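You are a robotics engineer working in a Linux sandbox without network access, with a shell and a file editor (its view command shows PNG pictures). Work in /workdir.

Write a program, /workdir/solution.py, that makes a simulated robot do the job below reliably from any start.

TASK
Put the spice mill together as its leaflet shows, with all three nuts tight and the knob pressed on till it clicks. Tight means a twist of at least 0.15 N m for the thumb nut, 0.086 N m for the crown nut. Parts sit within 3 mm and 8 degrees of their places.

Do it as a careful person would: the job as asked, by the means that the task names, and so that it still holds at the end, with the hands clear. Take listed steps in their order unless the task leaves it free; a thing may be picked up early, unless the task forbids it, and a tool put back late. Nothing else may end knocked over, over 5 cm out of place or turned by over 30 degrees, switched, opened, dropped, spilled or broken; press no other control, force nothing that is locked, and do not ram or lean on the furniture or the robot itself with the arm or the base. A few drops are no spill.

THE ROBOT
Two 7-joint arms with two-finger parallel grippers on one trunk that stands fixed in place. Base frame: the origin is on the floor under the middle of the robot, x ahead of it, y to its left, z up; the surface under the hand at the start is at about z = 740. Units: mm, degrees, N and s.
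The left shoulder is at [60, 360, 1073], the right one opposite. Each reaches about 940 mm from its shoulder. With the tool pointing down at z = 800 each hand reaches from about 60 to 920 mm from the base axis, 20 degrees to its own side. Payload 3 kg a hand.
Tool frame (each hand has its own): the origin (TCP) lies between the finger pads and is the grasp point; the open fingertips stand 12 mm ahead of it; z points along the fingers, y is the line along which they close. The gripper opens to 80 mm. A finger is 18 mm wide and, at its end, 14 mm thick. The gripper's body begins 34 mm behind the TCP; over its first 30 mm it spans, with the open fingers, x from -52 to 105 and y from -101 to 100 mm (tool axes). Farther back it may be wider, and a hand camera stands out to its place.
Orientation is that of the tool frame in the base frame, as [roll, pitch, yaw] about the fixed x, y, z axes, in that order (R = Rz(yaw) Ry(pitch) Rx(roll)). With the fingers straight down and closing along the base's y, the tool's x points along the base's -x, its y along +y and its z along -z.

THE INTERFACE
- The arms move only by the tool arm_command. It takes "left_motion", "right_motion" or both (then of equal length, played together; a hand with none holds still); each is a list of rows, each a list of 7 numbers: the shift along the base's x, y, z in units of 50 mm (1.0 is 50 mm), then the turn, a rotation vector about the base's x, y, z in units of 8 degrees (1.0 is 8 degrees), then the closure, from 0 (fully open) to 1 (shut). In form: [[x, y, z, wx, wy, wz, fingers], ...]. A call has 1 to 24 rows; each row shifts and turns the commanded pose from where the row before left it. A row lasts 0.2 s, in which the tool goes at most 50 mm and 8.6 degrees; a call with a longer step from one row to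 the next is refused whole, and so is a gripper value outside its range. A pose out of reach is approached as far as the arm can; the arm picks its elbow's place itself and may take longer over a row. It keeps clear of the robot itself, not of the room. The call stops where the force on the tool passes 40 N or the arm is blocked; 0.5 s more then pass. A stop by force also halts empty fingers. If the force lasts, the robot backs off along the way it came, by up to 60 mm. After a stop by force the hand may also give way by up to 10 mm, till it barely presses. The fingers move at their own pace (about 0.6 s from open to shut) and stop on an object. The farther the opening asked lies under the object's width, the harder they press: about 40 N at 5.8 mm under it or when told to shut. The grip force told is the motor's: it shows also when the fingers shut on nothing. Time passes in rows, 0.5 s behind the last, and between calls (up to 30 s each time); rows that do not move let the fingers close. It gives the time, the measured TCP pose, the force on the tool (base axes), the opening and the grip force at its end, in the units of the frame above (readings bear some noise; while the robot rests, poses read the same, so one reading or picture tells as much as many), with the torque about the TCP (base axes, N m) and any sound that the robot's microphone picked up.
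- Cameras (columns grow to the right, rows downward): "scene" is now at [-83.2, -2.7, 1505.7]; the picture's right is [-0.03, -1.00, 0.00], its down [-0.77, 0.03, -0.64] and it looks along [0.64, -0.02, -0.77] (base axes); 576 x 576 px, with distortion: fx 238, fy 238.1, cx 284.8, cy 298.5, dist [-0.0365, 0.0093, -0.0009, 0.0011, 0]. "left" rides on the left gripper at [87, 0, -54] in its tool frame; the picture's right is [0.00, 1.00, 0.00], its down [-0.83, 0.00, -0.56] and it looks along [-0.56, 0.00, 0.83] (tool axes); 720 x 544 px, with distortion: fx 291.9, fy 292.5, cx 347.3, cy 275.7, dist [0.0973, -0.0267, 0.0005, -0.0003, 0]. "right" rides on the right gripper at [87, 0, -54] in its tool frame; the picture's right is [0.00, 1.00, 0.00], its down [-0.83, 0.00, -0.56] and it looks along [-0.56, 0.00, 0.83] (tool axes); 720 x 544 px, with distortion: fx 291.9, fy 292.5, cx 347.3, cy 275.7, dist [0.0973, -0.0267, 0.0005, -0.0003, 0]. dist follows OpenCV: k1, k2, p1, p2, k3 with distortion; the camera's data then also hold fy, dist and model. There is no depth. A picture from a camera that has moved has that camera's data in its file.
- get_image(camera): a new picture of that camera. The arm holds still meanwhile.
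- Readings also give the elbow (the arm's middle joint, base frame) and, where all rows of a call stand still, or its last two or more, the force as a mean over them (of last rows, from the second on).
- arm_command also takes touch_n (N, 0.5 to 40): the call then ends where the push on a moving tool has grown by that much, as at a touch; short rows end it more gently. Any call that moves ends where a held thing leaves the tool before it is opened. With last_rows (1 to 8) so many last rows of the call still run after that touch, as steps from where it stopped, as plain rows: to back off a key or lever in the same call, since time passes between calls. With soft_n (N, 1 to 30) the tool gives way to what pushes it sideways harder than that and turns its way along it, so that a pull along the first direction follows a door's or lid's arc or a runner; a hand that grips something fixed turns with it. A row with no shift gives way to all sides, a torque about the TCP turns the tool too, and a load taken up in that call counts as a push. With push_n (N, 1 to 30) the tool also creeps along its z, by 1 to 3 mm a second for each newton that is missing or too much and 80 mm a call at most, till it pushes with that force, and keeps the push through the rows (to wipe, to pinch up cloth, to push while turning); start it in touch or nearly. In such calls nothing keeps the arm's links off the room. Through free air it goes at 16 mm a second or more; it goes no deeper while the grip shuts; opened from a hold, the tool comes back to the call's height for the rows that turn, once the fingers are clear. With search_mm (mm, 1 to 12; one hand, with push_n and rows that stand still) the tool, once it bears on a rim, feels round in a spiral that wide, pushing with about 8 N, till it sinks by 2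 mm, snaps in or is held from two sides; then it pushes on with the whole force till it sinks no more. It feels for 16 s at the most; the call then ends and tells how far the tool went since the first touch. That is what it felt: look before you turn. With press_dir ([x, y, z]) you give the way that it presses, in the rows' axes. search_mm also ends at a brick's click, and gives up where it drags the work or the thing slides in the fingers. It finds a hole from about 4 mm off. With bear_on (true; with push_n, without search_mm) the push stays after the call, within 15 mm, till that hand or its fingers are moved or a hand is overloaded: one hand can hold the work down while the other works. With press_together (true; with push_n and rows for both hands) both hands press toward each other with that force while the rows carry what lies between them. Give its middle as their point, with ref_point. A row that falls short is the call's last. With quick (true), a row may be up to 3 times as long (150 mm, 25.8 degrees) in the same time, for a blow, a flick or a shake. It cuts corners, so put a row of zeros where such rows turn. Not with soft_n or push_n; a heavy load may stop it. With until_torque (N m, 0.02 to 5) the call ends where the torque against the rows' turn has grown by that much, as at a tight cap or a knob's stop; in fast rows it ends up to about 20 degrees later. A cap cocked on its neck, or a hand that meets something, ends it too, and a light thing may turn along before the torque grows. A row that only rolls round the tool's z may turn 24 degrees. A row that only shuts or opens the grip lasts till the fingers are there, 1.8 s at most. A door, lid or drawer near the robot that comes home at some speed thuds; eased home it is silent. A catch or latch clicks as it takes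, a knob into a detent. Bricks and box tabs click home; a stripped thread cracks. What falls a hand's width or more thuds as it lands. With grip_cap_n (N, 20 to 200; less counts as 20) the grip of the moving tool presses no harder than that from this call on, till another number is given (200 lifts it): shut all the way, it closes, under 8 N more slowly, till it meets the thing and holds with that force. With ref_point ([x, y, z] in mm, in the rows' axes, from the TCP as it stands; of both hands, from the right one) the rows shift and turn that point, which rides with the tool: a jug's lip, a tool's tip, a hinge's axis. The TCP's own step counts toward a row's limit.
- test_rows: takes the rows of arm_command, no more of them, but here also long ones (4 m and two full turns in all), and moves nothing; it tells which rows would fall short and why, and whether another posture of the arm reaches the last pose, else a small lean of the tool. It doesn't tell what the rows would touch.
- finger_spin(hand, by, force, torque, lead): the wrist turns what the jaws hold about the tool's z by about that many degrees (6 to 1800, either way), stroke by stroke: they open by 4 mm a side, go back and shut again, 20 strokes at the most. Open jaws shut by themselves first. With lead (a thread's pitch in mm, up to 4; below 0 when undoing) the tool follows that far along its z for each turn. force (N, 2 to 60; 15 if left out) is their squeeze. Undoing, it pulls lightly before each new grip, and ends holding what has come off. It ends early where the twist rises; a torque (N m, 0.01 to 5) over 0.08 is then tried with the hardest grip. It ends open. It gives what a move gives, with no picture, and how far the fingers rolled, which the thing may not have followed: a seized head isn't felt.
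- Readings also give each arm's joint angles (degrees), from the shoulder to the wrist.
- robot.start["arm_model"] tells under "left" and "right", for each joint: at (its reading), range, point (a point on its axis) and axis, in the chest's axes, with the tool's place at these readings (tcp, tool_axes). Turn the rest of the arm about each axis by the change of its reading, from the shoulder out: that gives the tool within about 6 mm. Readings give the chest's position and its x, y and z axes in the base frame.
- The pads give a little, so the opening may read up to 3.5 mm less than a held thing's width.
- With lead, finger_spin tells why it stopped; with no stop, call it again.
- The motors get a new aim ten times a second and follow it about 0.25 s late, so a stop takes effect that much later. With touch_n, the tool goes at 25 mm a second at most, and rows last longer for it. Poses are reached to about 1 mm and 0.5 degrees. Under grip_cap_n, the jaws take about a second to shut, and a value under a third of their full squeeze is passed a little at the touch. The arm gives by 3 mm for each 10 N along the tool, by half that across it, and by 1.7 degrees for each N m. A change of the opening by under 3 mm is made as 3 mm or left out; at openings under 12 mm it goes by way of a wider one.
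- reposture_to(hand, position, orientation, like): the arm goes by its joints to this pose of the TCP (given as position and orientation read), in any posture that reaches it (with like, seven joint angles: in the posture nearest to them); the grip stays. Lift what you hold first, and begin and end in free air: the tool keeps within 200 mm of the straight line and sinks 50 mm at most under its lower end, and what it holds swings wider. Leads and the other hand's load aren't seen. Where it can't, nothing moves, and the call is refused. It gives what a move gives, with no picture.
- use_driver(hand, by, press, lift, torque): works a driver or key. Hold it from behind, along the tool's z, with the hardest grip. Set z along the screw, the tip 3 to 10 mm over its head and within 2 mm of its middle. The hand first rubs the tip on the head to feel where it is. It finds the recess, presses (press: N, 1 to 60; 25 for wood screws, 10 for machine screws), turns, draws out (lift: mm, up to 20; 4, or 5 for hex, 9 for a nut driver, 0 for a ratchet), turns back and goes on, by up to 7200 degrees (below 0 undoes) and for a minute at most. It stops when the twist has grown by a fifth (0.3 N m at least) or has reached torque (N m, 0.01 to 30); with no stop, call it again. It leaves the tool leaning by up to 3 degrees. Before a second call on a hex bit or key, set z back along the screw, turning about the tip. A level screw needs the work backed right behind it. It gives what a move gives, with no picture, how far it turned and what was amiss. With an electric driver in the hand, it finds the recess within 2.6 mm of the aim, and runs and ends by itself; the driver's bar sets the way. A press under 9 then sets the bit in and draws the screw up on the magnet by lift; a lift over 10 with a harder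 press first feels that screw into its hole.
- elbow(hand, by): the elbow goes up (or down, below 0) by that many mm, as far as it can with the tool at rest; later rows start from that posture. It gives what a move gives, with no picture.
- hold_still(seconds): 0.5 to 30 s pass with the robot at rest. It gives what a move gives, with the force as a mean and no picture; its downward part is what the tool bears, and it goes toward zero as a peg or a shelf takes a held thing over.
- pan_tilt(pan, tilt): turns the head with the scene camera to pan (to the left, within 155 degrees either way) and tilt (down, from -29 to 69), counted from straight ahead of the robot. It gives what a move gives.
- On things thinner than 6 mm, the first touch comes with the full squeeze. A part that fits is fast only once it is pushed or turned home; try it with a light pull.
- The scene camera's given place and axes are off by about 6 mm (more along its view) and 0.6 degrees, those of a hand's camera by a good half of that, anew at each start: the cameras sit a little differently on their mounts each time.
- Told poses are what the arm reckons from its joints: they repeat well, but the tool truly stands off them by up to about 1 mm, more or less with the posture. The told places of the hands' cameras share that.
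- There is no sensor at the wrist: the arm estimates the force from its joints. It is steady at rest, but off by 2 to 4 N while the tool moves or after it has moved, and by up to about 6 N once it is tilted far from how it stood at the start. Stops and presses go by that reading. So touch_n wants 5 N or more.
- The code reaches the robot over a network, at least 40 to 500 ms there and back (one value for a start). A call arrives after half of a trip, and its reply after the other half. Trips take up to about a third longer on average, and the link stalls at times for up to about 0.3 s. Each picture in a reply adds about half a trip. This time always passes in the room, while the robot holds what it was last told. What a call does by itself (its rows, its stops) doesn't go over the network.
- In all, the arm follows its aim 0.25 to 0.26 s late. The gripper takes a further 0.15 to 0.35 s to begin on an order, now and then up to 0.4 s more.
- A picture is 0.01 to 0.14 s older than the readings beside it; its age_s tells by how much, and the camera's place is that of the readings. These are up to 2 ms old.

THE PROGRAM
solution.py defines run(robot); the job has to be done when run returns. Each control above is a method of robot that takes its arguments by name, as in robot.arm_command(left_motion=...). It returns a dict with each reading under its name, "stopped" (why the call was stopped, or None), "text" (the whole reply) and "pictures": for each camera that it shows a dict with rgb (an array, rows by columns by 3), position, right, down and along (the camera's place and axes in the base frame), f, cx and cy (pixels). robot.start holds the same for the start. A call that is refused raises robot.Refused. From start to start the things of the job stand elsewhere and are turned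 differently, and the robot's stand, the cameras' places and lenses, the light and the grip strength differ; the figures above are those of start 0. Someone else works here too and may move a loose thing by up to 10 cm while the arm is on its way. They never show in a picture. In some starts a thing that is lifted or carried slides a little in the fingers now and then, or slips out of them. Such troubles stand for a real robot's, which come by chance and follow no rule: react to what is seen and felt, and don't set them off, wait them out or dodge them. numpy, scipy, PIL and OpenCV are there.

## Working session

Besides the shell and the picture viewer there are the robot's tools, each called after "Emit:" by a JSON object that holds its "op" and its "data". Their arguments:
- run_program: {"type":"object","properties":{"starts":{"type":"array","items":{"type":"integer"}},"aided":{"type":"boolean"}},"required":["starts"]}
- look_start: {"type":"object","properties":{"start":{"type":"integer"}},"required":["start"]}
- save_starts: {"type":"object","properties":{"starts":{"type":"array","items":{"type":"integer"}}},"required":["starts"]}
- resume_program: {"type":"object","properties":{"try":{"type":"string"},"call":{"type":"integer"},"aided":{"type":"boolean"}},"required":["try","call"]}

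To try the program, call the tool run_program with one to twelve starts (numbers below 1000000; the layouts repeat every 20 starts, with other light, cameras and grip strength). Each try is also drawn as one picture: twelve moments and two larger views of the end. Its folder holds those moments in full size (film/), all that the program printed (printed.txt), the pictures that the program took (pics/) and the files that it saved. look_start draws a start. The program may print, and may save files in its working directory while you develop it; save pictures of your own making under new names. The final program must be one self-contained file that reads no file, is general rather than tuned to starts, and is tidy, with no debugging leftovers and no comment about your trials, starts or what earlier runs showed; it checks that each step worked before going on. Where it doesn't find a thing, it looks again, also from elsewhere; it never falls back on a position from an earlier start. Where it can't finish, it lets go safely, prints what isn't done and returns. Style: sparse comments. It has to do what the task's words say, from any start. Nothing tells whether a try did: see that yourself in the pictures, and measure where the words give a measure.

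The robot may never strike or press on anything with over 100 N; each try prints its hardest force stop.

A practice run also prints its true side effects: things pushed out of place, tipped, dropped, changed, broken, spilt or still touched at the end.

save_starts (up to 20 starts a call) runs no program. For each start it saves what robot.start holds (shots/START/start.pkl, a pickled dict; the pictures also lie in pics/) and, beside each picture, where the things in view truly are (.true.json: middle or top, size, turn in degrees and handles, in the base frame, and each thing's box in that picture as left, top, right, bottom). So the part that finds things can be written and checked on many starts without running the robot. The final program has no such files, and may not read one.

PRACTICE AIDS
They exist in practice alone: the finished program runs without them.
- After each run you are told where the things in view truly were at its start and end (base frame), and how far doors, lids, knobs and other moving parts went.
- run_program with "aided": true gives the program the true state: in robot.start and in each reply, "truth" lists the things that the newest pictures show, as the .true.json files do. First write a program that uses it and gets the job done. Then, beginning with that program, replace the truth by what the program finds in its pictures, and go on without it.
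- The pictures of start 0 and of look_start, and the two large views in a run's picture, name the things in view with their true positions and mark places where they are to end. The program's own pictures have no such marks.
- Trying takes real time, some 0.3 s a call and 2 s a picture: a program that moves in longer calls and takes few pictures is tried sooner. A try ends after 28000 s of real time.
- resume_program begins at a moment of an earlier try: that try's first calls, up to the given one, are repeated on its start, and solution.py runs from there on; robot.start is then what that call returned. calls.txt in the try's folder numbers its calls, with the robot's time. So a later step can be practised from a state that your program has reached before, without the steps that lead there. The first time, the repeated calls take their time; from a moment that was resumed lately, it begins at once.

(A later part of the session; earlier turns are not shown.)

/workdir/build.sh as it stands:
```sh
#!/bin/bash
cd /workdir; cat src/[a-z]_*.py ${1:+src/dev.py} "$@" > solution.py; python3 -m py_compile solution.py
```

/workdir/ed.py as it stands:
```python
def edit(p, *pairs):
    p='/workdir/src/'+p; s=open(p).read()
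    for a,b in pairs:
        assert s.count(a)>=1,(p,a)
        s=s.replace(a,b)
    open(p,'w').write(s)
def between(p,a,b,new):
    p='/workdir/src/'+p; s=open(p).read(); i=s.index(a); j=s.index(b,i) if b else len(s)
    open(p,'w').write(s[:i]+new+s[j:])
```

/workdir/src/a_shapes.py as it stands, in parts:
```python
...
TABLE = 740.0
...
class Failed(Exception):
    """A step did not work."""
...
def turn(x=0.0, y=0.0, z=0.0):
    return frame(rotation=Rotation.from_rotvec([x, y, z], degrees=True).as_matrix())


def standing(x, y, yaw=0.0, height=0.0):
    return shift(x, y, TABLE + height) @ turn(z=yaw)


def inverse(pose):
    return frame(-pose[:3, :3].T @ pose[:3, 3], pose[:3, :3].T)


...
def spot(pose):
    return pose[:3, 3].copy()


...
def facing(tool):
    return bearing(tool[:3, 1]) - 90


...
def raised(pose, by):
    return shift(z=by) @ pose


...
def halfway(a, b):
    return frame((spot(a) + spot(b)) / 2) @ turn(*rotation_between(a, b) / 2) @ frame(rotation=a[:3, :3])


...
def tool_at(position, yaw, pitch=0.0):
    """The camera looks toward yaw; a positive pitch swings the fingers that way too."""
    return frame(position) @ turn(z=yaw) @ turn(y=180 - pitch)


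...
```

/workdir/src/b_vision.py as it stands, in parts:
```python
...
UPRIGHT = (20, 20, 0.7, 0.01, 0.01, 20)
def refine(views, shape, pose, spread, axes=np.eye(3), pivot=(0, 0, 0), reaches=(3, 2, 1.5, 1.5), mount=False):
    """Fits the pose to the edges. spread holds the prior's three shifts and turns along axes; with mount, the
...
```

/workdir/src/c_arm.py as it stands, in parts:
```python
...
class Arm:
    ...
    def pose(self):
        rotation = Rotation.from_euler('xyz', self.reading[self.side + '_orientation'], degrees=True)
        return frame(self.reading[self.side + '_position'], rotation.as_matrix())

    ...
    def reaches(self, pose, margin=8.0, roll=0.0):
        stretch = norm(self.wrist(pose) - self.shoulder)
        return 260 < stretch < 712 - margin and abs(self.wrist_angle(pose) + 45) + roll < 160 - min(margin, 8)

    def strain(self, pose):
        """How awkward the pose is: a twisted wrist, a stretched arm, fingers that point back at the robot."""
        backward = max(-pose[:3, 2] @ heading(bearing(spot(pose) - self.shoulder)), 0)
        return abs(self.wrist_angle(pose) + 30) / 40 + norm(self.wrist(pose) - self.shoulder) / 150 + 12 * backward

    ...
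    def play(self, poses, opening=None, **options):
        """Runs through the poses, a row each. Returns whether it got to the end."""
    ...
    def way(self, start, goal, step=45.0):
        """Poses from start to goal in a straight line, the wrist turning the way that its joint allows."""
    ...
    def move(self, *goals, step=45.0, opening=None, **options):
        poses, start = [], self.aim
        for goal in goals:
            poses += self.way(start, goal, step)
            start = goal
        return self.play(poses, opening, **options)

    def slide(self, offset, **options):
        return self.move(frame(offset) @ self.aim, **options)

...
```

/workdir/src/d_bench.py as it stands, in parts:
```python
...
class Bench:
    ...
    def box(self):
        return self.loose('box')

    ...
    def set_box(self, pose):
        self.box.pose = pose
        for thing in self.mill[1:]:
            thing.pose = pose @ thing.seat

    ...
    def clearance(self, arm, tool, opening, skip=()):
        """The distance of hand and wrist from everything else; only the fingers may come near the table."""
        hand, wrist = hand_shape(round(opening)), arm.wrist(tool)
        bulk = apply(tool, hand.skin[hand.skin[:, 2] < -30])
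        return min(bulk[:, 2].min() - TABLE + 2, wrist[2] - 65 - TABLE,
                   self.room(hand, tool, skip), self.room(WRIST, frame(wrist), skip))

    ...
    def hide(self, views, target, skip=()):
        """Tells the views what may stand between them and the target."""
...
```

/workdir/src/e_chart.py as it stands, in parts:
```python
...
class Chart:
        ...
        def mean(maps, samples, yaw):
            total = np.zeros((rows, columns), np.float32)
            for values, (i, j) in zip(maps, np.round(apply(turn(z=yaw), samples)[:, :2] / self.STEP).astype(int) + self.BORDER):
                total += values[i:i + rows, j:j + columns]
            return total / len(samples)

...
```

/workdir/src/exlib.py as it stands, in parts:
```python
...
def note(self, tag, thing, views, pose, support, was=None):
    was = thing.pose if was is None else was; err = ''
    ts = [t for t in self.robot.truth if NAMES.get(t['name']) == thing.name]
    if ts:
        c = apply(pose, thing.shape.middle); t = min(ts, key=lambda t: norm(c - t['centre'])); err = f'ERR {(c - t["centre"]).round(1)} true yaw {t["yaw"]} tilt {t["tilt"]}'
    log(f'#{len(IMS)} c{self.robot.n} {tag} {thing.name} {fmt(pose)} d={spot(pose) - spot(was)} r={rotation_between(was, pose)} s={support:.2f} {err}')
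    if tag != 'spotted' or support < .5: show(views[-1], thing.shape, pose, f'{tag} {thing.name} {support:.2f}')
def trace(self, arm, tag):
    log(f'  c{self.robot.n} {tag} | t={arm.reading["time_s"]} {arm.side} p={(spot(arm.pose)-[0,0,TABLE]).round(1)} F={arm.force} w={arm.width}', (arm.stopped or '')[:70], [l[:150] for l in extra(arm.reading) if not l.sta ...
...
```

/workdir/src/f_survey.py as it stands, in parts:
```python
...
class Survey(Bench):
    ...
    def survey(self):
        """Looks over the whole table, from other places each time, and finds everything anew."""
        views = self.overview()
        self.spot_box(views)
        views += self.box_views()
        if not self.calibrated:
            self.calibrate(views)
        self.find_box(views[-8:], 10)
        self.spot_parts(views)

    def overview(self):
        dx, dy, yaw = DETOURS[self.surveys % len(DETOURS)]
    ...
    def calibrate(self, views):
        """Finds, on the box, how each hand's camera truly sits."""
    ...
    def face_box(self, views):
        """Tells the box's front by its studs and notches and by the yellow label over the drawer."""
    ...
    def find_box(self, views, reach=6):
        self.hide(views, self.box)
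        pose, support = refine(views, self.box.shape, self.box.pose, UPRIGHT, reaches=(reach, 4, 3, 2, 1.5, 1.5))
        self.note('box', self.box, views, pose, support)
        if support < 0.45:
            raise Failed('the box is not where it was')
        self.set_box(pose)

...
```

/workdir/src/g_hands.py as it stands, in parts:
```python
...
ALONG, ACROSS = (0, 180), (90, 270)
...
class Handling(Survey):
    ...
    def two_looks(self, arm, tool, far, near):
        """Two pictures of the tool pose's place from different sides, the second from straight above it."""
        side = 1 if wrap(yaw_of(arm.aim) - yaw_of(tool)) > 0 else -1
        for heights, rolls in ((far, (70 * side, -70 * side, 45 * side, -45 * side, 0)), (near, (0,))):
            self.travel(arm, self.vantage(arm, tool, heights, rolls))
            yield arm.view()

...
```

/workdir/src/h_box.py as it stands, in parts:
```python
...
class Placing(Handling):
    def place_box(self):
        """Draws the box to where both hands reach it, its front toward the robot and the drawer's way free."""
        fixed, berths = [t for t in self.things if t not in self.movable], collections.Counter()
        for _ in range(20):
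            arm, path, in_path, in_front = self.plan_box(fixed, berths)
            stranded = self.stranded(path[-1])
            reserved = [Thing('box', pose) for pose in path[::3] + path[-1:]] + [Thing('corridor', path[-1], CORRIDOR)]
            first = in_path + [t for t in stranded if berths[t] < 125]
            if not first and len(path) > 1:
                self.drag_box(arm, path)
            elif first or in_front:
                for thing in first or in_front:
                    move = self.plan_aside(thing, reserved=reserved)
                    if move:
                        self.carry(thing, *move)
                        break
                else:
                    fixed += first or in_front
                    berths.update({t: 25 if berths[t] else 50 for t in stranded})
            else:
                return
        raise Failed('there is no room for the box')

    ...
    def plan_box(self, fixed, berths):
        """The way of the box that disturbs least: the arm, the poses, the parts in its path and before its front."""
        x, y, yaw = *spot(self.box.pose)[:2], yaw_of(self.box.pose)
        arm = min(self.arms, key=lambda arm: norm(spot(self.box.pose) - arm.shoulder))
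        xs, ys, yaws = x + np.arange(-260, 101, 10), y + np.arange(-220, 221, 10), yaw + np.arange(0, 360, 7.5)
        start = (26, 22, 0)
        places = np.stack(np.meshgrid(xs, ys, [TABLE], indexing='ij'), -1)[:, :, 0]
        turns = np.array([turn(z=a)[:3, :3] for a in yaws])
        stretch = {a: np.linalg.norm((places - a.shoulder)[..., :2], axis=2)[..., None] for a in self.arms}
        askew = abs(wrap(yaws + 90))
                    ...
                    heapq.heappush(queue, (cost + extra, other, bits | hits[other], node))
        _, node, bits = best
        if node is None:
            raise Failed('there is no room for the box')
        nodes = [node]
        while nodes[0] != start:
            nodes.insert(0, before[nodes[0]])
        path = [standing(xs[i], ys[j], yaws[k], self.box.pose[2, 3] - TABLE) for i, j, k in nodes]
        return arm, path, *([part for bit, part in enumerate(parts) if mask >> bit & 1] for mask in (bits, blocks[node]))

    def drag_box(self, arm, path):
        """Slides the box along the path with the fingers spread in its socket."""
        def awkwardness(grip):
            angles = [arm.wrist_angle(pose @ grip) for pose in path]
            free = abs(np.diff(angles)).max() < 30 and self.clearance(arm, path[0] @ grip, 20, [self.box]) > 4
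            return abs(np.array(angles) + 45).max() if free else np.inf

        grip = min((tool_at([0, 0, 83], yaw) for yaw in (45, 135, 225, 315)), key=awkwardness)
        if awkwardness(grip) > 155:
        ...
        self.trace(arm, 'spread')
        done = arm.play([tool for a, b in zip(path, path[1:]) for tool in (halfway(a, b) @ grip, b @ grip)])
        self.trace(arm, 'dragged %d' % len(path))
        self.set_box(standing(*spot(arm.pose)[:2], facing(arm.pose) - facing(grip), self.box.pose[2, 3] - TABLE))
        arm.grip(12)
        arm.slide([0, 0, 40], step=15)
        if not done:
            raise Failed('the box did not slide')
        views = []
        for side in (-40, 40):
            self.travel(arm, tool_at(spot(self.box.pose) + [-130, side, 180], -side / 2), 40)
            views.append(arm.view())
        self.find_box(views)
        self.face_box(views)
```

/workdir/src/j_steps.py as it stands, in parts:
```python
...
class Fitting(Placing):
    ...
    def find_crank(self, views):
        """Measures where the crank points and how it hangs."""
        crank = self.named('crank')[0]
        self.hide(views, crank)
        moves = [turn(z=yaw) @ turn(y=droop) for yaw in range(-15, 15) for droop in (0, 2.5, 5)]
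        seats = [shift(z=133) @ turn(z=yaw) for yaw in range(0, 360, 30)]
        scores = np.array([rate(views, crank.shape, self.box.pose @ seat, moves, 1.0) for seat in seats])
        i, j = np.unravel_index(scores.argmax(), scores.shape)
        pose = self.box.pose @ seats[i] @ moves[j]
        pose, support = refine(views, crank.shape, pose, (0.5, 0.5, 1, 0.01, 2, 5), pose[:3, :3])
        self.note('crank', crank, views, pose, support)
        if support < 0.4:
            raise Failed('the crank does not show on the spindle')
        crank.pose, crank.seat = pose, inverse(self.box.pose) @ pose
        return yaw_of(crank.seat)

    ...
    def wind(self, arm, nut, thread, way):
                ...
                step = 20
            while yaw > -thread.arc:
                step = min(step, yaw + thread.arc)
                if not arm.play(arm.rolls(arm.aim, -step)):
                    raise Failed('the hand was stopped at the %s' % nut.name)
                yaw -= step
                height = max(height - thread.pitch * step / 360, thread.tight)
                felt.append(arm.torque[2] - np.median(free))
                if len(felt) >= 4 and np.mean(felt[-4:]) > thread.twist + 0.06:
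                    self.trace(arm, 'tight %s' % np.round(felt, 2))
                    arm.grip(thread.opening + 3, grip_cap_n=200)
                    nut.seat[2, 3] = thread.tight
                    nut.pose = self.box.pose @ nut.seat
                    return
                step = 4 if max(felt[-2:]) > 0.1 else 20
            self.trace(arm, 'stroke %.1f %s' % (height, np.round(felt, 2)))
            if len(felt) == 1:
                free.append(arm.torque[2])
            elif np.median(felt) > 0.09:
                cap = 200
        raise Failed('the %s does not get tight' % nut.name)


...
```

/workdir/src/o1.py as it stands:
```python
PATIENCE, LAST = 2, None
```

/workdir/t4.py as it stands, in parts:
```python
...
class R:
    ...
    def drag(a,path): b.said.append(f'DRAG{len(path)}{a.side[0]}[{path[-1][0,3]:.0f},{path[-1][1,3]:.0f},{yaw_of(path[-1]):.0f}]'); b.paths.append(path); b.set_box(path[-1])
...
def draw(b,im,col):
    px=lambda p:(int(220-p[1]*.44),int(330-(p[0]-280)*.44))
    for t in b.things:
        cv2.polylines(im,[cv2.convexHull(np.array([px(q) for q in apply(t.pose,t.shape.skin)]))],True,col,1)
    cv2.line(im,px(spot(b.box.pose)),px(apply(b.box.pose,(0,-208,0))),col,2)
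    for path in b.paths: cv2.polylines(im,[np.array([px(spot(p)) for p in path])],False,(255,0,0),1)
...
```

```bash
cd /workdir && grep -v -E "spotted|stroke|state" runs/027_start0/log.txt | awk 'NR>20' | sed -E 's/ r=\[[^]]*\]//; s/tilt 0.00//; s/  +/ /g' | cut -c1-175 | awk '!/ box box /' | head -120
```

```text
!!! TROUBLE pick:1165 < fetch:1279 < insert_drawer:1607 < work:1820 the drawer is not in the fingers
#11 c188 found drawer [409.51 -268.88 0.60 yaw -95.34 ] d=[-0.28 0.44 0.13] s=0.81 ERR [-0.1 -0.2 0.4] true yaw -96.0 tilt 0
#12 c196 held drawer [410.25 -268.77 -0.24 yaw -95.48 tilt 0.18] d=[ 0.7 -0.31 -0.84] s=0.59 ERR [ 0.5 -0.1 -0.4] true yaw -95.0 tilt 0
#14 c201 held drawer [461.62 -74.33 182.52 yaw -152.50 tilt 0.43] d=[-0.55 0.82 0.25] s=0.62 ERR [-10.9 -19.9 1. ] true yaw -83.0 tilt 0
#15 c201 held drawer [454.69 -91.05 181.15 yaw -82.77 tilt 0.26] d=[ 0.4 -0.27 -0.85] s=0.63 ERR [ 0.8 -0.5 0. ] true yaw -83.0 tilt 0
 c212 drawer started False 1.6 0.78 | t=382.0 right p=[475.7 -88.5 38.1] F=[ 0.3 1.3 -1. ] w=58.0 stopped in row 1 (right hand): the force on the tool changed by as muc 
#18 c218 held drawer [462.84 -76.25 183.06 yaw -152.17 tilt 0.13] d=[-0.11 -0.14 0.28] s=0.63 ERR [-10.6 -21.6 -0.1] true yaw -83.0 tilt 0
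#19 c218 held drawer [454.04 -91.30 182.88 yaw -82.66 tilt 0.34] d=[-1.05 -0.31 -0.12] s=0.55 ERR [-0.6 -0.8 -0.6] true yaw -83.0 tilt 0
 c229 drawer started True 0.0 0.83 | t=409.2 right p=[491.3 -85.7 39.8] F=[ 0.3 0.3 -2.3] w=58.0 
=== done 0 the drawer call 236 t=420.9
#22 c241 out drawer knob [509.08 -84.07 29.61 yaw -82.64 tilt 90.00] d=[-45.62 -5.89 -0. ] s=0.42 
#24 c251 out drawer knob [553.96 -78.34 29.61 yaw -82.60 tilt 90.00] d=[-0.99 -0.13 -0. ] s=0.43 
=== done 1 shutting the drawer call 251 t=443.4
#25 c256 found spindle [581.73 189.12 6.58 yaw 3.46 ] d=[-0.13 -0.51 -0.15] s=0.80 ERR [-0.3 -0.9 0.1] true yaw -78.0 tilt 0
#26 c266 held spindle [581.07 188.19 6.47 yaw 3.45 tilt 2.21] d=[-0.22 -0.9 -0.11] s=0.71 ERR [ 0.1 0.2 -0.1] true yaw -77.0 tilt 0
#28 c271 held spindle [630.84 -67.36 183.02 yaw 27.26 tilt 0.29] d=[-0.8 0.55 0.54] s=0.87 ERR [-0.4 0.7 0.5] true yaw 17.0 tilt 0
#29 c271 held spindle [629.70 -68.03 183.90 yaw 97.26 tilt 0.50] d=[-1.77 -0.49 1.12] s=0.82 ERR [-0.9 0. 1.4] true yaw 17.0 tilt 0
 c278 sink 1.1 | t=481.8 left p=[631.6 -67.4 123.3] F=[1.8 1.1 4.5] w=8.6 
#30 c283 seated spindle [630.73 -68.21 47.18 yaw 97.32 ] d=[-0.07 0.1 -0.31] s=0.62 ERR [-0.3 -0.2 -1.3] true yaw 18.0 tilt 0
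=== done 2 the spindle call 283 t=486.4
#31 c287 found cone [710.45 113.57 -0.47 yaw 0.00 ] d=[ 0.23 -0.03 -0.43] s=0.63 ERR [ 0.7 -0.4 -0.5] true yaw 2.0 tilt 0
#32 c296 held cone [709.18 114.84 0.97 yaw 0.00 tilt 0.88] d=[-1.43 1.11 1.44] s=0.73 ERR [-0.4 0.7 1. ] true yaw 2.0 tilt 0
#34 c301 held cone [630.70 -67.15 183.20 yaw -62.40 tilt 0.53] d=[0.11 1.28 0.97] s=0.68 ERR [0.8 0.5 0.2] true yaw 9.0 tilt 0
#35 c301 held cone [629.82 -67.37 183.80 yaw 7.00 tilt 0.15] d=[-1.28 0.91 1.17] s=0.58 ERR [0.1 0.7 0.8] true yaw 9.0 tilt 0
 c304 sink -0.8 | t=515.4 left p=[631. -67.8 119.6] F=[-2.8 -0.6 0.1] w=29.2 
#36 c309 seated cone [630.79 -67.79 66.65 yaw 7.26 ] d=[-0.19 0.28 0.47] s=0.60 ERR [ 0.1 -0.7 -0.4] true yaw 9.0 tilt 0
=== done 3 the cone burr call 309 t=519.4
#37 c313 found ring [376.92 163.51 -0.26 yaw 57.57 ] d=[-0.13 0.02 -0.13] s=0.82 ERR [-0.1 -0.5 -0.3] true yaw -123.0 tilt 0
#38 c323 held ring [377.22 162.95 -0.16 yaw 59.11 tilt 0.11] d=[ 0.24 -0.6 0.1 ] s=0.85 ERR [ 0.2 -1. -0.2] true yaw -122.0 tilt 0
#40 c328 held ring [630.91 -67.32 182.70 yaw 25.49 tilt 0.40] d=[-0.05 0.53 0.56] s=0.80 ERR [-0.1 -0.4 0.7] true yaw -83.0 tilt 0
#41 c328 held ring [631.79 -67.84 182.32 yaw 95.45 tilt 0.21] d=[ 0.24 -0.14 -0.02] s=0.94 ERR [ 0.8 -0.8 0.3] true yaw -83.0 tilt 0
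 c335 sink -0.9 | t=555.2 left p=[630.6 -67.8 117.8] F=[-1.9 1.2 -1.8] w=44.3 
#42 c340 seated ring [630.65 -68.01 70.16 yaw 97.66 ] d=[-0.13 -0.1 0.43] s=0.51 ERR [-0.3 -1. 0.2] true yaw -82.0 tilt 0
=== done 4 the ring burr call 340 t=559.2
#43 c344 found spacer [505.18 92.21 -1.11 yaw -0.00 ] d=[ 0.05 -0.48 -0.3 ] s=0.66 ERR [ 0.2 -0.8 -1.1] true yaw 91.0 tilt 0
#44 c353 held spacer [506.06 90.56 -1.05 yaw 0.01 tilt 1.61] d=[ 0.9 -1.64 0.06] s=0.89 ERR [ 1.2 -2.7 -1.1] true yaw 99.0 tilt 0
#46 c358 held spacer [631.11 -67.97 182.56 yaw -47.77 tilt 2.72] d=[ 0.09 -0.01 0.17] s=0.88 ERR [ 0.9 -1.4 -0.5] true yaw 121.0 tilt 0
#47 c358 held spacer [632.48 -69.12 182.17 yaw 22.20 tilt 0.89] d=[ 1.7 -1.42 -0.53] s=0.95 ERR [ 2.6 -2.2 -0.8] true yaw 121.0 tilt 0
 c365 sink 1.1 | t=592.0 left p=[630.8 -68. 120.2] F=[-2.7 -1. 1.5] w=14.0 
#48 c370 seated spacer [630.96 -68.00 86.82 yaw 22.26 tilt 0.01] d=[0.2 0.16 0.59] s=0.50 ERR [-0. 0. -0.2] true yaw 127.0 tilt 0
=== done 5 the spacer call 370 t=595.8
#49 c374 found hopper [684.93 254.74 -0.42 yaw -0.05 ] d=[ 0.09 0.16 -0.46] s=0.83 ERR [-0.1 -0.3 -0.4] true yaw -135.0 tilt 0
#50 c379 held hopper [684.74 254.35 0.43 yaw -0.04 tilt 0.09] d=[-0.19 -0.12 0.85] s=0.61 ERR [-0.3 -0.7 0.4] true yaw -135.0 tilt 0
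#52 c384 held hopper [630.50 -68.80 183.60 yaw -17.65 tilt 0.42] d=[ 0.42 -0.32 0.92] s=0.53 ERR [-0.6 -0.7 0.6] true yaw -82.0 tilt 0
#53 c384 held hopper [630.25 -68.57 183.58 yaw 52.52 tilt 0.17] d=[-0.07 -0.49 0.9 ] s=0.60 ERR [-0.7 -0.6 0.6] true yaw -82.0 tilt 0
 c390 sink -0.2 | t=624.4 left p=[630.5 -67.6 122. ] F=[-1.8 -0.6 -0.7] w=20.9 
#54 c395 seated hopper [630.71 -67.89 77.69 yaw 52.37 tilt 0.01] d=[-0.09 0.39 -0.21] s=0.70 ERR [-0.3 0.1 -0.3] true yaw -83.0 tilt 0
=== done 6 the hopper call 395 t=628.5
#55 c400 found thumb nut [746.16 -381.85 -0.48 yaw -0.00 ] d=[ 0.25 -0.06 -0.41] s=0.91 ERR [ 0.5 -0.8 -0.5] true yaw 179.0 tilt 0
#56 c410 held thumb nut [746.04 -381.29 -0.56 yaw -0.02 tilt 1.60] d=[ 0.25 -0.08 -0.08] s=0.67 ERR [ 0.2 -0.4 -0.6] true yaw 179.0 tilt 0
#58 c415 held thumb nut [582.13 -132.40 184.56 yaw -47.50 tilt 0.34] d=[0.46 0.01 0.34] s=0.94 ERR [ 1.4 -1.7 0.6] true yaw -159.0 tilt 0
#59 c415 held thumb nut [581.32 -131.20 183.84 yaw 22.00 tilt 0.25] d=[ 0.33 -0.14 0.52] s=0.90 ERR [ 0.7 -0.1 -0.2] true yaw -159.0 tilt 0
 c422 sink 0.2 | t=666.4 right p=[ 580.9 -133.7 106.7] F=[-0.1 0.7 0.4] w=22.3 stopped in row 1 (right hand): the force on the tool changed by as muc 
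=== done 7 the first thumb nut call 424 t=668.8
 c515 tight [-0.1 0.16 0.14 0.08 0.15 0.09 0.02 0.27 0.18 0.18 0.17 0.28 0.29] | t=840.0 right p=[ 581. -134. 99.5] F=[ 2.3 -1. 1.4] w=24.1 
#61 c522 seated thumb nut [580.39 -134.68 81.74 yaw 22.32 tilt 0.01] d=[-0.14 -0.16 0.93] s=0.82 ERR [-0.3 -0.5 -0.3] true yaw -170.0 tilt 0
=== done 8 tightening the first thumb nut call 522 t=847.9
#62 c527 found thumb nut [353.64 -259.20 -0.64 yaw -0.00 ] d=[ 0.22 -0.15 -0.24] s=0.82 ERR [ 0. -1.2 -0.6] true yaw -119.0 tilt 0
#63 c534 held thumb nut [353.54 -258.09 0.33 yaw -0.01 tilt 2.35] d=[0. 1.11 0.97] s=0.61 ERR [-0.1 0.2 0.3] true yaw -110.0 tilt 0
#65 c539 held thumb nut [681.40 -3.99 183.13 yaw 32.00 tilt 0.18] d=[-0.83 0.49 0.97] s=0.80 ERR [-0.3 0.2 2.1] true yaw -149.0 tilt 0
#66 c539 held thumb nut [682.00 -4.74 181.45 yaw -37.50 tilt 0.74] d=[ 0.13 0.22 -2.02] s=0.83 ERR [ 0.2 -1. 0.4] true yaw -149.0 tilt 0
 c544 sink 2.0 | t=881.9 left p=[680.5 -4.1 107.5] F=[-2.8 1.5 0.4] w=22.3 stopped in row 1 (left hand): the force on the tool changed by as much 
=== done 9 the second thumb nut call 546 t=884.2
 c618 tight [0.29 0.51 0.52 0.53] | t=1036.4 left p=[680.1 -4.5 99.3] F=[-2. 0.6 -1.1] w=22.3 
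#68 c625 seated thumb nut [679.73 -3.20 81.77 yaw -37.58 tilt 0.01] d=[-0.54 0.12 0.68] s=0.68 ERR [-1. -0.4 -0.2] true yaw -174.0 tilt 0
=== done 10 tightening the second thumb nut call 625 t=1045.2
#69 c629 found washer [458.86 116.90 0.66 yaw -0.00 ] d=[-0.43 1.13 0.39] s=0.88 ERR [-0.1 -0.1 1.2] true yaw -116.0 tilt 0
#70 c637 held washer [458.96 116.05 -0.04 yaw 0.01 tilt 0.89] d=[ 0.2 -0.79 -0.69] s=0.88 ERR [-0. -1. -0.5] true yaw -116.0 tilt 0
#72 c642 held washer [629.93 -68.49 182.17 yaw -47.58 tilt 1.67] d=[0.11 0.46 0.21] s=0.87 ERR [-0.1 -0.6 0.7] true yaw -121.0 tilt 0
#73 c642 held washer [629.82 -68.97 181.64 yaw 22.22 tilt 1.74] d=[ 0.37 -0.43 -0.62] s=0.70 ERR [-0.1 -1. 0.1] true yaw -121.0 tilt 0
 c647 sink 0.8 | t=1074.4 left p=[630. -69.3 134.1] F=[-0.7 0.7 -0.3] w=20.5 stopped in row 1 (left hand): the force on the tool changed by as much 
#74 c652 seated washer [630.36 -68.33 119.86 yaw 22.36 tilt 0.01] d=[-0.02 0.33 0.19] s=0.43 ERR [ 0.4 -0.3 0.4] true yaw -121.0 tilt 0
=== done 11 the washer call 652 t=1078.2
#75 c656 found collar [467.38 -22.11 -0.49 yaw 0.00 ] d=[ 0.05 -0.24 -0.16] s=0.81 ERR [ 0.4 -1.1 -0.5] true yaw -160.0 tilt 0
#76 c666 held collar [466.63 -21.27 0.53 yaw 0.01 tilt 1.14] d=[-0.92 0.68 1.02] s=0.61 ERR [-0.4 0.8 0.5] true yaw -156.0 tilt 0
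#78 c671 held collar [631.23 -67.87 184.47 yaw -62.60 tilt 0.90] d=[0.02 0.92 0.96] s=0.86 ERR [0.2 1.1 0.5] true yaw -149.0 tilt 0
#79 c671 held collar [631.97 -69.54 182.78 yaw 7.20 tilt 0.32] d=[ 0.78 -0.63 -0.34] s=0.87 ERR [ 0.9 -0.5 -1.2] true yaw -149.0 tilt 0
 c675 sink -0.2 | t=1108.3 left p=[630.5 -68.5 137.6] F=[-1.3 0.5 1.3] w=34.6 stopped in row 1 (left hand): the force on the tool changed by as much 
#80 c680 seated collar [630.00 -68.38 125.73 yaw 7.38 tilt 0.01] d=[-0.38 0.17 1.23] s=0.60 ERR [-0. -0.4 0.7] true yaw -149.0 tilt 0
=== done 12 the collar call 680 t=1112.3
#82 c684 square square [630.15 -68.49 48.17 yaw 110.05 tilt 0.01] d=[-0.18 0.17 0.58] s=0.64 
 c684 carry crank to [388.82 -62. ] pitch 0 | t=1118.4 right p=[ 430.3 -439.2 279.2] F=[ 0.3 0.8 -0.5] w=34.2 
#83 c689 found crank [637.32 -180.68 -0.92 yaw -14.38 ] d=[-0.26 0.11 0.22] s=0.79 ERR [ 0.2 -0.6 -0.9] true yaw -15.0 tilt 0
#84 c699 held crank [638.22 -179.00 -2.01 yaw -14.59 tilt 2.14] d=[ 0.5 1.79 -1.09] s=0.95 ERR [-1. 1.6 -2.1] true yaw -15.0 tilt 0
#85 c702 held crank [390.29 -59.88 43.66 yaw -29.74 tilt 0.16] d=[ 1.26 1.92 -1.82] s=0.79 ERR [-0.5 3.3 -2.2] true yaw -30.0 tilt 0
#86 c711 found crank [390.15 -63.30 0.80 yaw -30.13 ] d=[ 1.33 -1.3 0.8 ] s=0.73 ERR [-0.7 -0.4 0.8] true yaw -30.0 tilt 0
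#87 c717 held crank [392.16 -65.43 -1.85 yaw -29.63 tilt 1.03] d=[ 2.06 -2.04 -2.65] s=0.69 ERR [ 1.3 -2.1 -1.2] true yaw -30.0 tilt 0
#89 c722 held crank [621.63 -86.00 180.65 yaw -0.04 tilt 0.89] d=[ 2.2 -0.37 -2.48] s=0.65 ERR [13.5 18. -1.8] true yaw -70.0 tilt 0
#90 c722 held crank [631.84 -71.66 181.44 yaw -69.83 tilt 0.89] d=[ 0.6 -2.62 -2.19] s=0.78 ERR [ 0.2 -1.3 -1. ] true yaw -70.0 tilt 0
 c727 sink 0.8 | t=1181.7 left p=[636.6 -85.8 147.9] F=[-1.9 1.1 3.5] w=16.9 
#92 c736 crank crank [629.70 -68.12 134.56 yaw -75.14 tilt 8.51] d=[-0.75 0.27 1.68] s=0.64 ERR [0.2 1. 0.1] true yaw -75.0 tilt 9
=== done 13 the crank call 736 t=1193.2
 c736 carry crown nut to [440. -20.] pitch 15 | t=1193.2 right p=[ 430.6 -439.5 280.3] F=[0.9 1.6 0.9] w=16.9 
#93 c741 found crown nut [756.59 -162.16 0.26 yaw 0.00 ] d=[0.31 0.06 0.27] s=0.84 ERR [-0.4 -1.2 0.8] true yaw -36.0 tilt 0
#94 c746 held crown nut [757.24 -162.23 -0.21 yaw -0.02 tilt 3.43] d=[ 0.66 -0.06 -0.46] s=0.64 ERR [-0.3 -0.4 -0.7] true yaw -36.0 tilt 0
#95 c749 held crown nut [440.21 -20.56 46.40 yaw 119.65 tilt 4.81] d=[ 0.28 -0.71 1.44] s=0.74 ERR [ 0.8 -1.1 1.9] true yaw 83.0 tilt 0
 c749 SLID | t=1218.4 right p=[439.2 -19.1 62. ] F=[ 1.1 1.5 -0.1] w=22.0 
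#96 c759 found crown nut [440.16 -20.74 -0.72 yaw 120.00 ] d=[ 0.16 -0.74 -0.72] s=0.67 ERR [-0.8 -0.7 -0.2] true yaw 84.0 tilt 0
#97 c769 held crown nut [441.93 -23.40 -1.87 yaw 119.99 tilt 3.55] d=[ 1.47 -2.83 -1.15] s=0.68 ERR [ 1.6 -2.9 -2.4] true yaw 84.0 tilt 0
#99 c774 held crown nut [630.18 -67.67 185.57 yaw -177.41 tilt 0.79] d=[-1.17 -0.26 2.38] s=0.72 ERR [ 0.1 -0.7 2.1] true yaw 76.0 tilt 0
#100 c774 held crown nut [631.41 -70.78 182.05 yaw 112.46 tilt 4.88] d=[ 1.02 -3.11 -0.83] s=0.73 ERR [ 1.1 -3.1 -1.5] true yaw 76.0 tilt 0
 c776 sink 1.2 | t=1260.0 left p=[630.7 -68.3 161.8] F=[-2.7 1.1 3. ] w=21.6 
#101 c781 seated crown nut [630.48 -68.72 146.69 yaw 112.36 tilt 0.01] d=[0.31 0.18 0.89] s=0.59 ERR [-0.5 -0.7 -0.8] true yaw 78.0 tilt 0
=== done 14 the crown nut call 781 t=1264.0
#103 c785 crank crank [630.05 -68.73 134.56 yaw -75.55 tilt 7.64] d=[ 0.71 0.02 -0.22] s=0.51 ERR [-0.7 -0.6 0.7] true yaw -75.0 tilt 8
 c878 tight [0.31 0.3 0.28 0.29] | t=1443.7 left p=[630.7 -68. 157.1] F=[-1. 3.4 0.2] w=22.0 
#105 c889 crank crank [629.97 -68.85 133.64 yaw -84.14 tilt 0.34] d=[-0.27 -0.41 -0.68] s=0.52 ERR [-0.3 0.3 0.4] true yaw -84.0 tilt 1
#106 c889 seated crown nut [630.39 -69.18 140.54 yaw 112.43 tilt 0.01] d=[ 0.11 -0.45 -0.62] s=0.58 ERR [-0.6 -0.2 -1. ] true yaw 55.0 tilt 1
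=== done 15 tightening the crown nut call 889 t=1459.8
 c889 carry knob to [440. 0.] pitch 30 | t=1459.8 left p=[631. -70.2 195.5] F=[-2.4 -0.4 -0.5] w=32.8 
#107 c893 found knob [383.17 13.43 13.07 yaw -116.39 tilt 90.00] d=[ 0.42 -0.09 -0.21] s=0.61 ERR [ 0.5 -0.2 0.1] true yaw -136.0 tilt 90
#108 c903 held knob [383.44 12.95 12.22 yaw -115.32 tilt 87.44] d=[-0.25 -0.23 -0.85] s=0.56 ERR [-0.2 -0.7 -0. ] true yaw -33.0 tilt 90
#109 c906 held knob [442.74 -0.11 45.59 yaw -150.14 tilt 4.70] d=[2.1 1.14 0.52] s=0.67 ERR [0.5 0.2 0.5] true yaw -150.0 tilt 1
#110 c914 found knob [440.46 -0.93 0.18 yaw -150.00 ] d=[ 0.46 -0.93 0.18] s=0.59 ERR [-0.5 0.1 0.2] true yaw -150.0 tilt 0
#111 c921 held knob [439.99 -1.34 0.54 yaw -150.00 tilt 0.92] d=[-0.16 -0.22 0.36] s=0.80 ERR [-0.1 -0.1 0.5] true yaw -150.0 tilt 0
#113 c926 held knob [638.19 -141.82 183.65 yaw -102.89 tilt 1.40] d=[ 0.41 -0.13 0.57] s=0.64 ERR [-0.2 0.2 0.6] true yaw -173.0 tilt 0
#114 c926 held knob [638.25 -142.07 184.23 yaw -172.60 tilt 1.31] d=[0.01 0.13 1.25] s=0.73 ERR [0.2 0.3 1.2] true yaw -173.0 tilt 0
#115 c926 crank crank [630.73 -68.72 133.54 yaw -84.24 tilt 0.87] d=[0.5 0. 0.18] s=0.67 ERR [ 0.4 0.3 -0. ] true yaw -84.0 tilt 1
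 c933 sink 12.2 | t=1520.2 left p=[ 638.3 -141. 181.6] F=[-1.3 0.7 0.1] w=24.8 stopped in row 1 (left hand): the force on the tool changed by as much 
 c934 EVENT stopped in row 3 (left hand): it sank and bears again, or is held from two sides; the commanded pose is now the measured one ['the left tool went since the first t
```

```bash
cd /workdir && grep -E "stroke|tight \[" runs/027_start0/log.txt | sed -E 's/ \| t=.* w=/ w=/; s/  +/ /g' | awk '{printf "%s; ", $0} /tight/{print "\n"}' | sed 's/stroke //g'; grep -v -E "spotted|stroke|state" runs/027_start0/log.txt | sed -E 's/ r=\[[^]]*\]//; s/tilt 0.00//; s/  +/ /g' | cut -c1-235 | tail -12; grep -B4 -A3 "not in the fingers" runs/027_start0/log.txt | cut -c1-200
```

```text
 c435 87.7 [0.09] w=22.7 ;  c437 87.4 [-0.1] w=22.7 ;  c439 87.2 [0.06] w=22.7 ;  c441 86.9 [-0.03] w=22.7 ;  c443 86.6 [0.09] w=22.7 ;  c445 86.3 [-0.08] w=22.7 ;  c447 86.1 [-0.1] w=22.7 ;  c449 85.8 [0.06] w=22.7 ;  c451 85.5 [0.01] w=22.7 ;  c453 85.2 [0.04] w=22.7 ;  c455 84.9 [0.01] w=22.7 ;  c457 84.7 [-0.04] w=22.7 ;  c459 84.4 [0.04] w=22.7 ;  c461 84.1 [0.03] w=22.7 ;  c463 83.8 [-0.2] w=22.7 ;  c465 83.6 [0.03] w=22.7 ;  c467 83.3 [0.01] w=22.7 ;  c469 83.0 [0.09] w=22.7 ;  c471 82.7 [0.02] w=22.7 ;  c473 82.4 [-0.06] w=22.7 ;  c475 82.2 [0.] w=22.7 ;  c477 81.9 [-0.04] w=22.7 ;  c483 81.6 [ 0.05 -0.03 0.08 0.1 0.04] w=22.7 ;  c489 81.3 [ 0.07 -0.05 0.04 -0.02 0.14] w=22.7 ;  c495 81.3 [ 0.07 0.08 -0.13 -0.08 0.06] w=24.1 ;  c501 81.3 [-0.15 0.04 0. 0.05 0.02] w=24.1 ;  c515 tight [-0.1 0.16 0.14 0.08 0.15 0.09 0.02 0.27 0.18 0.18 0.17 0.28 0.29] w=24.1 ; 

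 c555 87.7 [-0.05] w=22.7 ;  c557 87.4 [0.09] w=22.7 ;  c559 87.2 [0.16] w=22.7 ;  c561 86.9 [0.03] w=22.7 ;  c563 86.6 [-0.08] w=22.7 ;  c565 86.3 [-0.17] w=22.7 ;  c567 86.1 [-0.08] w=22.7 ;  c569 85.8 [0.] w=22.7 ;  c571 85.5 [0.09] w=22.7 ;  c573 85.2 [-0.03] w=22.7 ;  c575 84.9 [0.05] w=22.7 ;  c577 84.7 [0.13] w=22.7 ;  c579 84.4 [0.06] w=22.7 ;  c581 84.1 [-0.1] w=22.7 ;  c583 83.8 [-0.18] w=22.7 ;  c585 83.6 [-0.06] w=22.7 ;  c587 83.3 [0.11] w=22.7 ;  c589 83.0 [-0.03] w=22.7 ;  c591 82.7 [-0.03] w=22.7 ;  c593 82.4 [0.08] w=22.7 ;  c595 82.2 [-0.03] w=22.7 ;  c597 81.9 [0.06] w=22.7 ;  c607 81.6 [ 0.08 -0.08 -0.01 0.15 0.12 0.11 0.11 0.14 0.11] w=22.7 ;  c613 81.3 [-0.06 -0.07 0.01 0.04 0.16] w=22.3 ;  c618 tight [0.29 0.51 0.52 0.53] w=22.3 ; 

 c805 145.5 [-0.11] w=20.9 ;  c807 145.3 [-0.09] w=20.9 ;  c809 145.1 [-0.02] w=20.9 ;  c811 144.9 [-0.03] w=20.9 ;  c813 144.7 [-0.02] w=20.9 ;  c815 144.5 [0.15] w=20.9 ;  c817 144.3 [-0.03] w=20.9 ;  c819 144.1 [0.08] w=20.9 ;  c821 143.9 [0.12] w=20.9 ;  c823 143.7 [0.01] w=20.9 ;  c825 143.5 [0.06] w=20.9 ;  c827 143.3 [-0.02] w=20.9 ;  c829 143.1 [0.12] w=20.9 ;  c831 142.9 [0.11] w=20.9 ;  c833 142.7 [0.05] w=20.9 ;  c835 142.5 [0.03] w=20.9 ;  c837 142.3 [0.03] w=20.9 ;  c839 142.1 [-0.13] w=20.9 ;  c841 141.9 [0.13] w=20.9 ;  c847 141.7 [ 0.03 -0.08 -0.06 -0.01 -0.01] w=20.9 ;  c855 141.5 [0.02 0.03 0.01 0.12 0.06 0.01 0.03] w=20.9 ;  c861 141.3 [-0.06 0.08 0.03 0.01 0. ] w=20.9 ;  c867 141.3 [-0.02 0.07 -0.04 0.05 -0.05] w=20.9 ;  c873 141.3 [ 0.03 -0.05 0.03 -0.02 0.09] w=20.9 ;  c878 tight [0.31 0.3 0.28 0.29] w=22.0 ; 

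 c934 search 1.8 | t=1528.9 left p=[ 635.5 -138.6 171.2] F=[-3. 0.8 1.4] w=24.8 stopped in row 3 (left hand): it sank and bears again, or is held from ['the left tool went since the first touch: [-2.8, 2.8, -10.5]']
 c935 sink 1.7 | t=1529.7 left p=[ 635.6 -138.7 171.1] F=[-3. 0.6 3.4] w=24.8 
 c936 push 1.2 | t=1531.5 left p=[ 636. -139.1 170.6] F=[-3. 0.1 11.7] w=24.8 
 c937 push 0.7 | t=1533.3 left p=[ 636.4 -139.3 170.1] F=[-3.4 1.6 17.6] w=24.8 
 c938 EVENT ['heard: snap', 'stops so far: 1, the hardest at 40 N']
 c938 push -0.6 | t=1535.1 left p=[ 637.1 -139.8 168.8] F=[-4.7 2.8 24.9] w=24.8 ['heard: snap']
=== done 16 the knob call 942 t=1540.0
#116 c947 box box [630.60 -68.59 -0.65 yaw -82.63 tilt 0.01] d=[ 0.05 -0.03 -0.23] s=0.94 ERR [-0.4 -0.6 -0.7] true yaw -83.0 tilt 0
#117 c947 crank crank [630.04 -68.82 132.65 yaw -85.24 tilt 0.36] d=[-0.74 -0.07 -0.66] s=0.91 ERR [ 0. 0.2 -0.6] true yaw -85.0 tilt 1
#118 c964 box box [630.54 -68.62 -0.74 yaw -82.58 tilt 0.01] d=[-0.06 -0.02 -0.09] s=0.94 ERR [-0.5 -0.6 -0.7] true yaw -83.0 tilt 0
#119 c964 crank crank [630.12 -68.80 132.66 yaw -82.98 tilt 0.29] d=[0.13 0.04 0.09] s=0.82 ERR [-0.5 0.4 -0.5] true yaw -83.0 tilt 1
=== done 17 pointing the crank call 964 t=1566.3
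  c130 spread | t=242.1 right p=[639.  -50.8  82.3] F=[-2.8  1.7  3.4] w=17.3  
  c131 dragged 3 | t=243.5 right p=[629.4 -66.6  83.7] F=[0.5 9.  1. ] w=17.6  
#8 c138 box box [629.83 -68.37 -0.58 yaw -82.91 tilt 0.00] d=[ 0.43 -1.77  0.3 ] r=[ 0.   -0.   -0.31] s=0.90 ERR [ 0.8 -0.4 -0.6] true yaw -83.0 tilt 0
#9 c142 found drawer [441.29 -244.05 0.27 yaw -95.86 tilt 0.00] d=[-0.27  0.28 -0.1 ] r=[ 0.   -0.    0.03] s=0.51 ERR [30.6 49.3  0. ] true yaw -97.0 tilt 0
!!! TROUBLE pick:1165 < fetch:1279 < insert_drawer:1607 < work:1820 the drawer is not in the fingers
  c147 state | t=268.6 left p=[430.  439.5 280. ] F=[-1.4  0.9  0.6] w=79.9  
  c147 state | t=268.6 right p=[ 456.4 -245.7   27.5] F=[2.2 2.5 0.6] w=4.0  
#10 c184 box box [629.35 -68.37 -0.32 yaw -82.89 tilt 0.00] d=[-0.65 -0.37 -0.32] r=[ 0.    0.   -0.39] s=0.78 ERR [ 0.4 -0.4 -0.3] true yaw -83.0 tilt 0
```

```bash
cd /workdir && python3 - <<'E'
from ed import *
between('h_box.py',"    def drag_box","        views = []\n        for side in (-40","""    def drag_box(self, path):
        \"\"\"Slides the box along the path, as far as one grip lasts; one finger is in its socket, one on its rim.\"\"\"
        def course(arm, grip):
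            return list(itertools.takewhile(lambda pose: arm.reaches(pose @ grip, 4)
                                            and self.clearance(arm, pose @ grip, 66, [self.box]) > 6, path))

        grips = [turn(z=side) @ tool_at([0, 49.5, 83.5], yaw) for side in ALONG + ACROSS for yaw in ALONG]
        path, arm, grip = max(((course(arm, grip), arm, grip) for arm in self.arms for grip in grips),
                              key=lambda way: 10 * len(way[0]) - max([way[1].strain(pose @ way[2]) for pose in way[0]], default=0))
        if len(path) < 2:
            raise Failed('the box cannot be taken hold of')
        arm.opening = 66
        self.find_box(list(self.two_looks(arm, self.box.pose @ grip, (100, 125), (70, 100))))
        tool = self.box.pose @ grip
        arm.move(raised(tool, arm.aim[2, 3] - tool[2, 3]), raised(tool, 10), step=20)
        if not arm.move(tool, touch_n=8) or abs(arm.grip(0) - 52.5) > 3:
            arm.grip(66)
            raise Failed("the fingers did not find the box's socket")
        done = arm.play([raised(pose @ grip, 0.7) for a, b in zip(path, path[1:]) for pose in (halfway(a, b), b)])
        self.trace(arm, 'dragged %d' % len(path))
        self.set_box(standing(*spot(arm.pose @ inverse(grip))[:2], facing(arm.pose) - facing(grip), self.box.pose[2, 3] - TABLE))
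        arm.grip(66)
        arm.slide([0, 0, 40], step=15)
        if not done:
            raise Failed('the box did not slide')
""")
edit('h_box.py',("self.drag_box(arm, path)","self.drag_box(path)"),("arm, path, in_path, in_front = self.plan_box","path, in_path, in_front = self.plan_box"),
 ("return arm, path, *(","return path, *("),("disturbs least: the arm, the poses,","disturbs least: the poses,"))
edit('f_survey.py',("""            self.calibrate(views)
        self.find_box""","""            self.calibrate(views)
        elif len(self.mill) == 1:
            self.set_box(refine(self.hide(views[-8:], self.box), self.box.shape, self.box.pose, UPRIGHT, reaches=(10, 5, 3, 2))[0])
            self.face_box(views)
        self.find_box"""),
("""        self.note('box', self.box, views, pose, support)
        if support < 0.45:""","""        self.note('box', self.box, views, pose, support)
        if support < 0.45:"""))
edit('g_hands.py',("""        if support < 0.4:
            raise Failed('the %s is not where it was' % thing.name)""","""        if support < 0.4 or refine(views[-1:], thing.shape, pose, (0.5, 0.5, 0.5, 0.01, 0.01, 1), reaches=(1.5,))[1] < 0.35:
            raise Failed('the %s is not where it was' % thing.name)"""))
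edit('j_steps.py',("if len(felt) >= 4 and np.mean(felt[-4:]) > thread.twist + 0.06:","if len(felt) >= 8 and np.mean(felt[-8:]) > thread.twist + 0.065:"),
("            elif np.median(felt) > 0.09:","            elif len(felt) > 12 and np.median(felt) > 0.09:"))
E
cat t4.py | head -60
```

```text
# offline planning test: whole job with faked motions
from lib import *
import sys, layouts
os.chdir('/tmp'); exec(open('/workdir/src/exlib.py').read()); os.chdir('/workdir')
class R:
    start=pickle.load(open('shots/1/start.pkl','rb')); Refused=Exception
def bench(s):
    b=Assembly(Counter(R))
    if os.path.exists(f'pics/bench{s+20}.pkl'):
        things,te=pickle.load(open(f'pics/bench{s+20}.pkl','rb')); b.fixtures=[terrain(te['heights'],te['low'])]
    else:
        things=sorted(truths(layouts.layout(s)),key=lambda t:t[0]!='box')
    b.things=[Thing(n,p) for n,p in things]; b.said=[]
    def pick(t,g):
        tool=t.pose@inverse(g.hold); a=g.arm; a.load,a.hold,a.grasp=t,g.hold,g; b.said.append(f'{t.name[:4]}{a.side[0].upper()}{lean_of(tool):.0f}'.replace('L0','L').replace('R0','R')); return a
    def put(a,p): a.load.pose=p; a.load=None; b.said[-1]='('+b.said[-1]+')'
    def drag(a,path): b.said.append(f'DRAG{len(path)}{a.side[0]}[{path[-1][0,3]:.0f},{path[-1][1,3]:.0f},{yaw_of(path[-1]):.0f}]'); b.paths.append(path); b.set_box(path[-1])
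    b.pick,b.put_down,b.drag_box=pick,put,drag; b.look_at_mill=lambda a,t:[]; b.paths=[]
    return b
def draw(b,im,col):
    px=lambda p:(int(220-p[1]*.44),int(330-(p[0]-280)*.44))
    for t in b.things:
        cv2.polylines(im,[cv2.convexHull(np.array([px(q) for q in apply(t.pose,t.shape.skin)]))],True,col,1)
    cv2.line(im,px(spot(b.box.pose)),px(apply(b.box.pose,(0,-208,0))),col,2)
    for path in b.paths: cv2.polylines(im,[np.array([px(spot(p)) for p in path])],False,(255,0,0),1)
ims=[]
for s in map(int,sys.argv[2:]):
    b=bench(s); t0=time.time(); im=np.full((330,440,3),255,np.uint8); draw(b,im,(170,170,170))
    try:
        b.place_box(); draw(b,im,(0,0,200)); b.said.append(f'{time.time()-t0:.0f}s|')
        d=b.loose('drawer'); a=b.fetch(d,lambda g:all(b.seatings(g.arm,g.hold,d,shift(0,-o,1.3)@DRAWER_SEAT,72) for o in (108,48)),[Thing('c',b.box.pose,CORRIDOR)]); a.load=None; d.seat=DRAWER_SEAT; b.set_box(b.box.pose)
        for n,seat,drop,ways in [('spindle',shift(z=48),0,None),('cone',shift(z=107),40.5,None),('ring',shift(z=99),29,None),('spacer',shift(z=99.5),13,None),('hopper',shift(z=78)@turn(z=-45),0,None)]+[('thumb nut',shift(*q,88),6.7,[(bearing(q)+180,50)]) for q in STUDS]+[('washer',shift(z=120),0,None),('collar',shift(z=125),0,None),('crank',shift(z=133.5),0,None),('crown nut',shift(z=145.7),4.4,None),('knob',shift(72,0,141),0,[(0,0),(180,0)])]:
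            if not b.named(n) or all(t.seat is not None for t in b.named(n)): continue
            t=b.loose(n); a,st,_=b.bring(t,seat,ways); a.load=None; t.seat=raised(st,-drop); b.set_box(b.box.pose)
    except Failed as e: b.said.append('FAILED '+str(e))
    print(s,' '.join(b.said),f'{time.time()-t0:.0f}s',flush=True); cv2.putText(im,str(s),(5,20),0,.6,(0,0,255),2); ims.append(im)
cv2.imwrite(f'pics/plan{sys.argv[1]}.png',sheet(ims,4))
```

```bash
cd /workdir && python3 - <<'E'
from ed import *
edit('h_box.py',('''    def drag_box(self, path):
        """Slides the box along the path, as far as one grip lasts; one finger is in its socket, one on its rim."""
''','''    def box_grip(self, path):
        """As much of the path as one grip lasts, the arm and the grip: one finger in the socket, one on the lid's rim."""
'''),("        path, arm, grip = max(((course","        return max(((course"),
("""                              key=lambda way: 10 * len(way[0]) - max([way[1].strain(pose @ way[2]) for pose in way[0]], default=0))
""","""                   key=lambda way: 10 * len(way[0]) - max([way[1].strain(pose @ way[2]) for pose in way[0]], default=0))

    def drag_box(self, path):
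        path, arm, grip = self.box_grip(path)
"""))
s=open('t4.py').read()
s=s.replace("def drag(a,path): b.said","def drag(full):\n        path,a,g=b.box_grip(full); assert len(path)>1; b.said.append(f'{len(full)}/'); b.said")
s=s.replace("        b.place_box(); draw(b,im,(0,0,200)); b.said.append(f'{time.time()-t0:.0f}s|')","        b.place_box(); draw(b,im,(0,0,200)); b.said.append(f'{time.time()-t0:.0f}s|')\n        if sys.argv[1]=='box': raise Failed('')")
open('t4.py','w').write(s)
E
./build.sh src/exlib.py src/o1.py; cat lib.py; (python3 t4.py box 0 1 2 3 4 5 6 7 8 9 > /tmp/a.txt 2>&1 & python3 t4.py box 10 11 12 13 14 15 16 17 18 19 > /tmp/b.txt 2>&1; wait); cat /tmp/a.txt /tmp/b.txt
```

```text
import glob
for _f in sorted(glob.glob('/workdir/src/[a-z]_*.py'))+['/workdir/src/dev.py']:
    exec(compile(open(_f).read(),_f,'exec'))
0 7/ DRAG7l[628,-68,-83] 8s| FAILED  8s
1 4/ DRAG4l[629,42,-97] 9s| FAILED  9s
2 (knobR30) 19/ DRAG19l[600,-66,-89] 13s| FAILED  13s
3 14/ DRAG14l[644,59,-84] 7s| FAILED  7s
4 12/ DRAG12r[625,-10,-85] 8s| FAILED  8s
5 (spacL15) 25/ DRAG25l[683,-3,-79] (washR) 22s| FAILED  22s
6 (coneL) 7/ DRAG7r[600,0,-83] (collR) (spacR) 30s| FAILED  30s
7 14/ DRAG14r[678,-5,-79] 8s| FAILED  8s
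8 5/ DRAG5r[658,47,-92] (knobL) 11s| FAILED  11s
9 (ringL) 7/ DRAG7l[651,60,-98] 15s| FAILED  15s
10 14/ DRAG14l[587,-14,-83] 9s| FAILED  9s
11 (washR) 13/ DRAG13l[652,55,-87] 19s| FAILED  19s
12 25/ DRAG25r[598,-118,-91] 9s| FAILED  9s
13 (drawR) (collR) (spacR15) 14/ DRAG14l[667,-24,-89] 20s| FAILED  20s
14 23/ DRAG23r[618,-100,-88] 9s| FAILED  9s
15 (drawR) (coneR) (thumR) 17/ DRAG17r[630,-80,-82] 36s| FAILED  36s
16 10/ DRAG10r[655,-49,-79] 7s| FAILED  7s
17 (thumR) 7/ DRAG7l[659,-46,-80] (washR) 17s| FAILED  17s
18 (collR) 9/ DRAG9l[672,28,-90] 11s| FAILED  11s
19 5/ DRAG5r[653,53,-81] 7s| FAILED  7s
```

```bash
cd /workdir && echo "PATIENCE, LAST = 4, None" > src/o1.py && ./build.sh src/exlib.py src/o1.py
```

```text
(no output)
```

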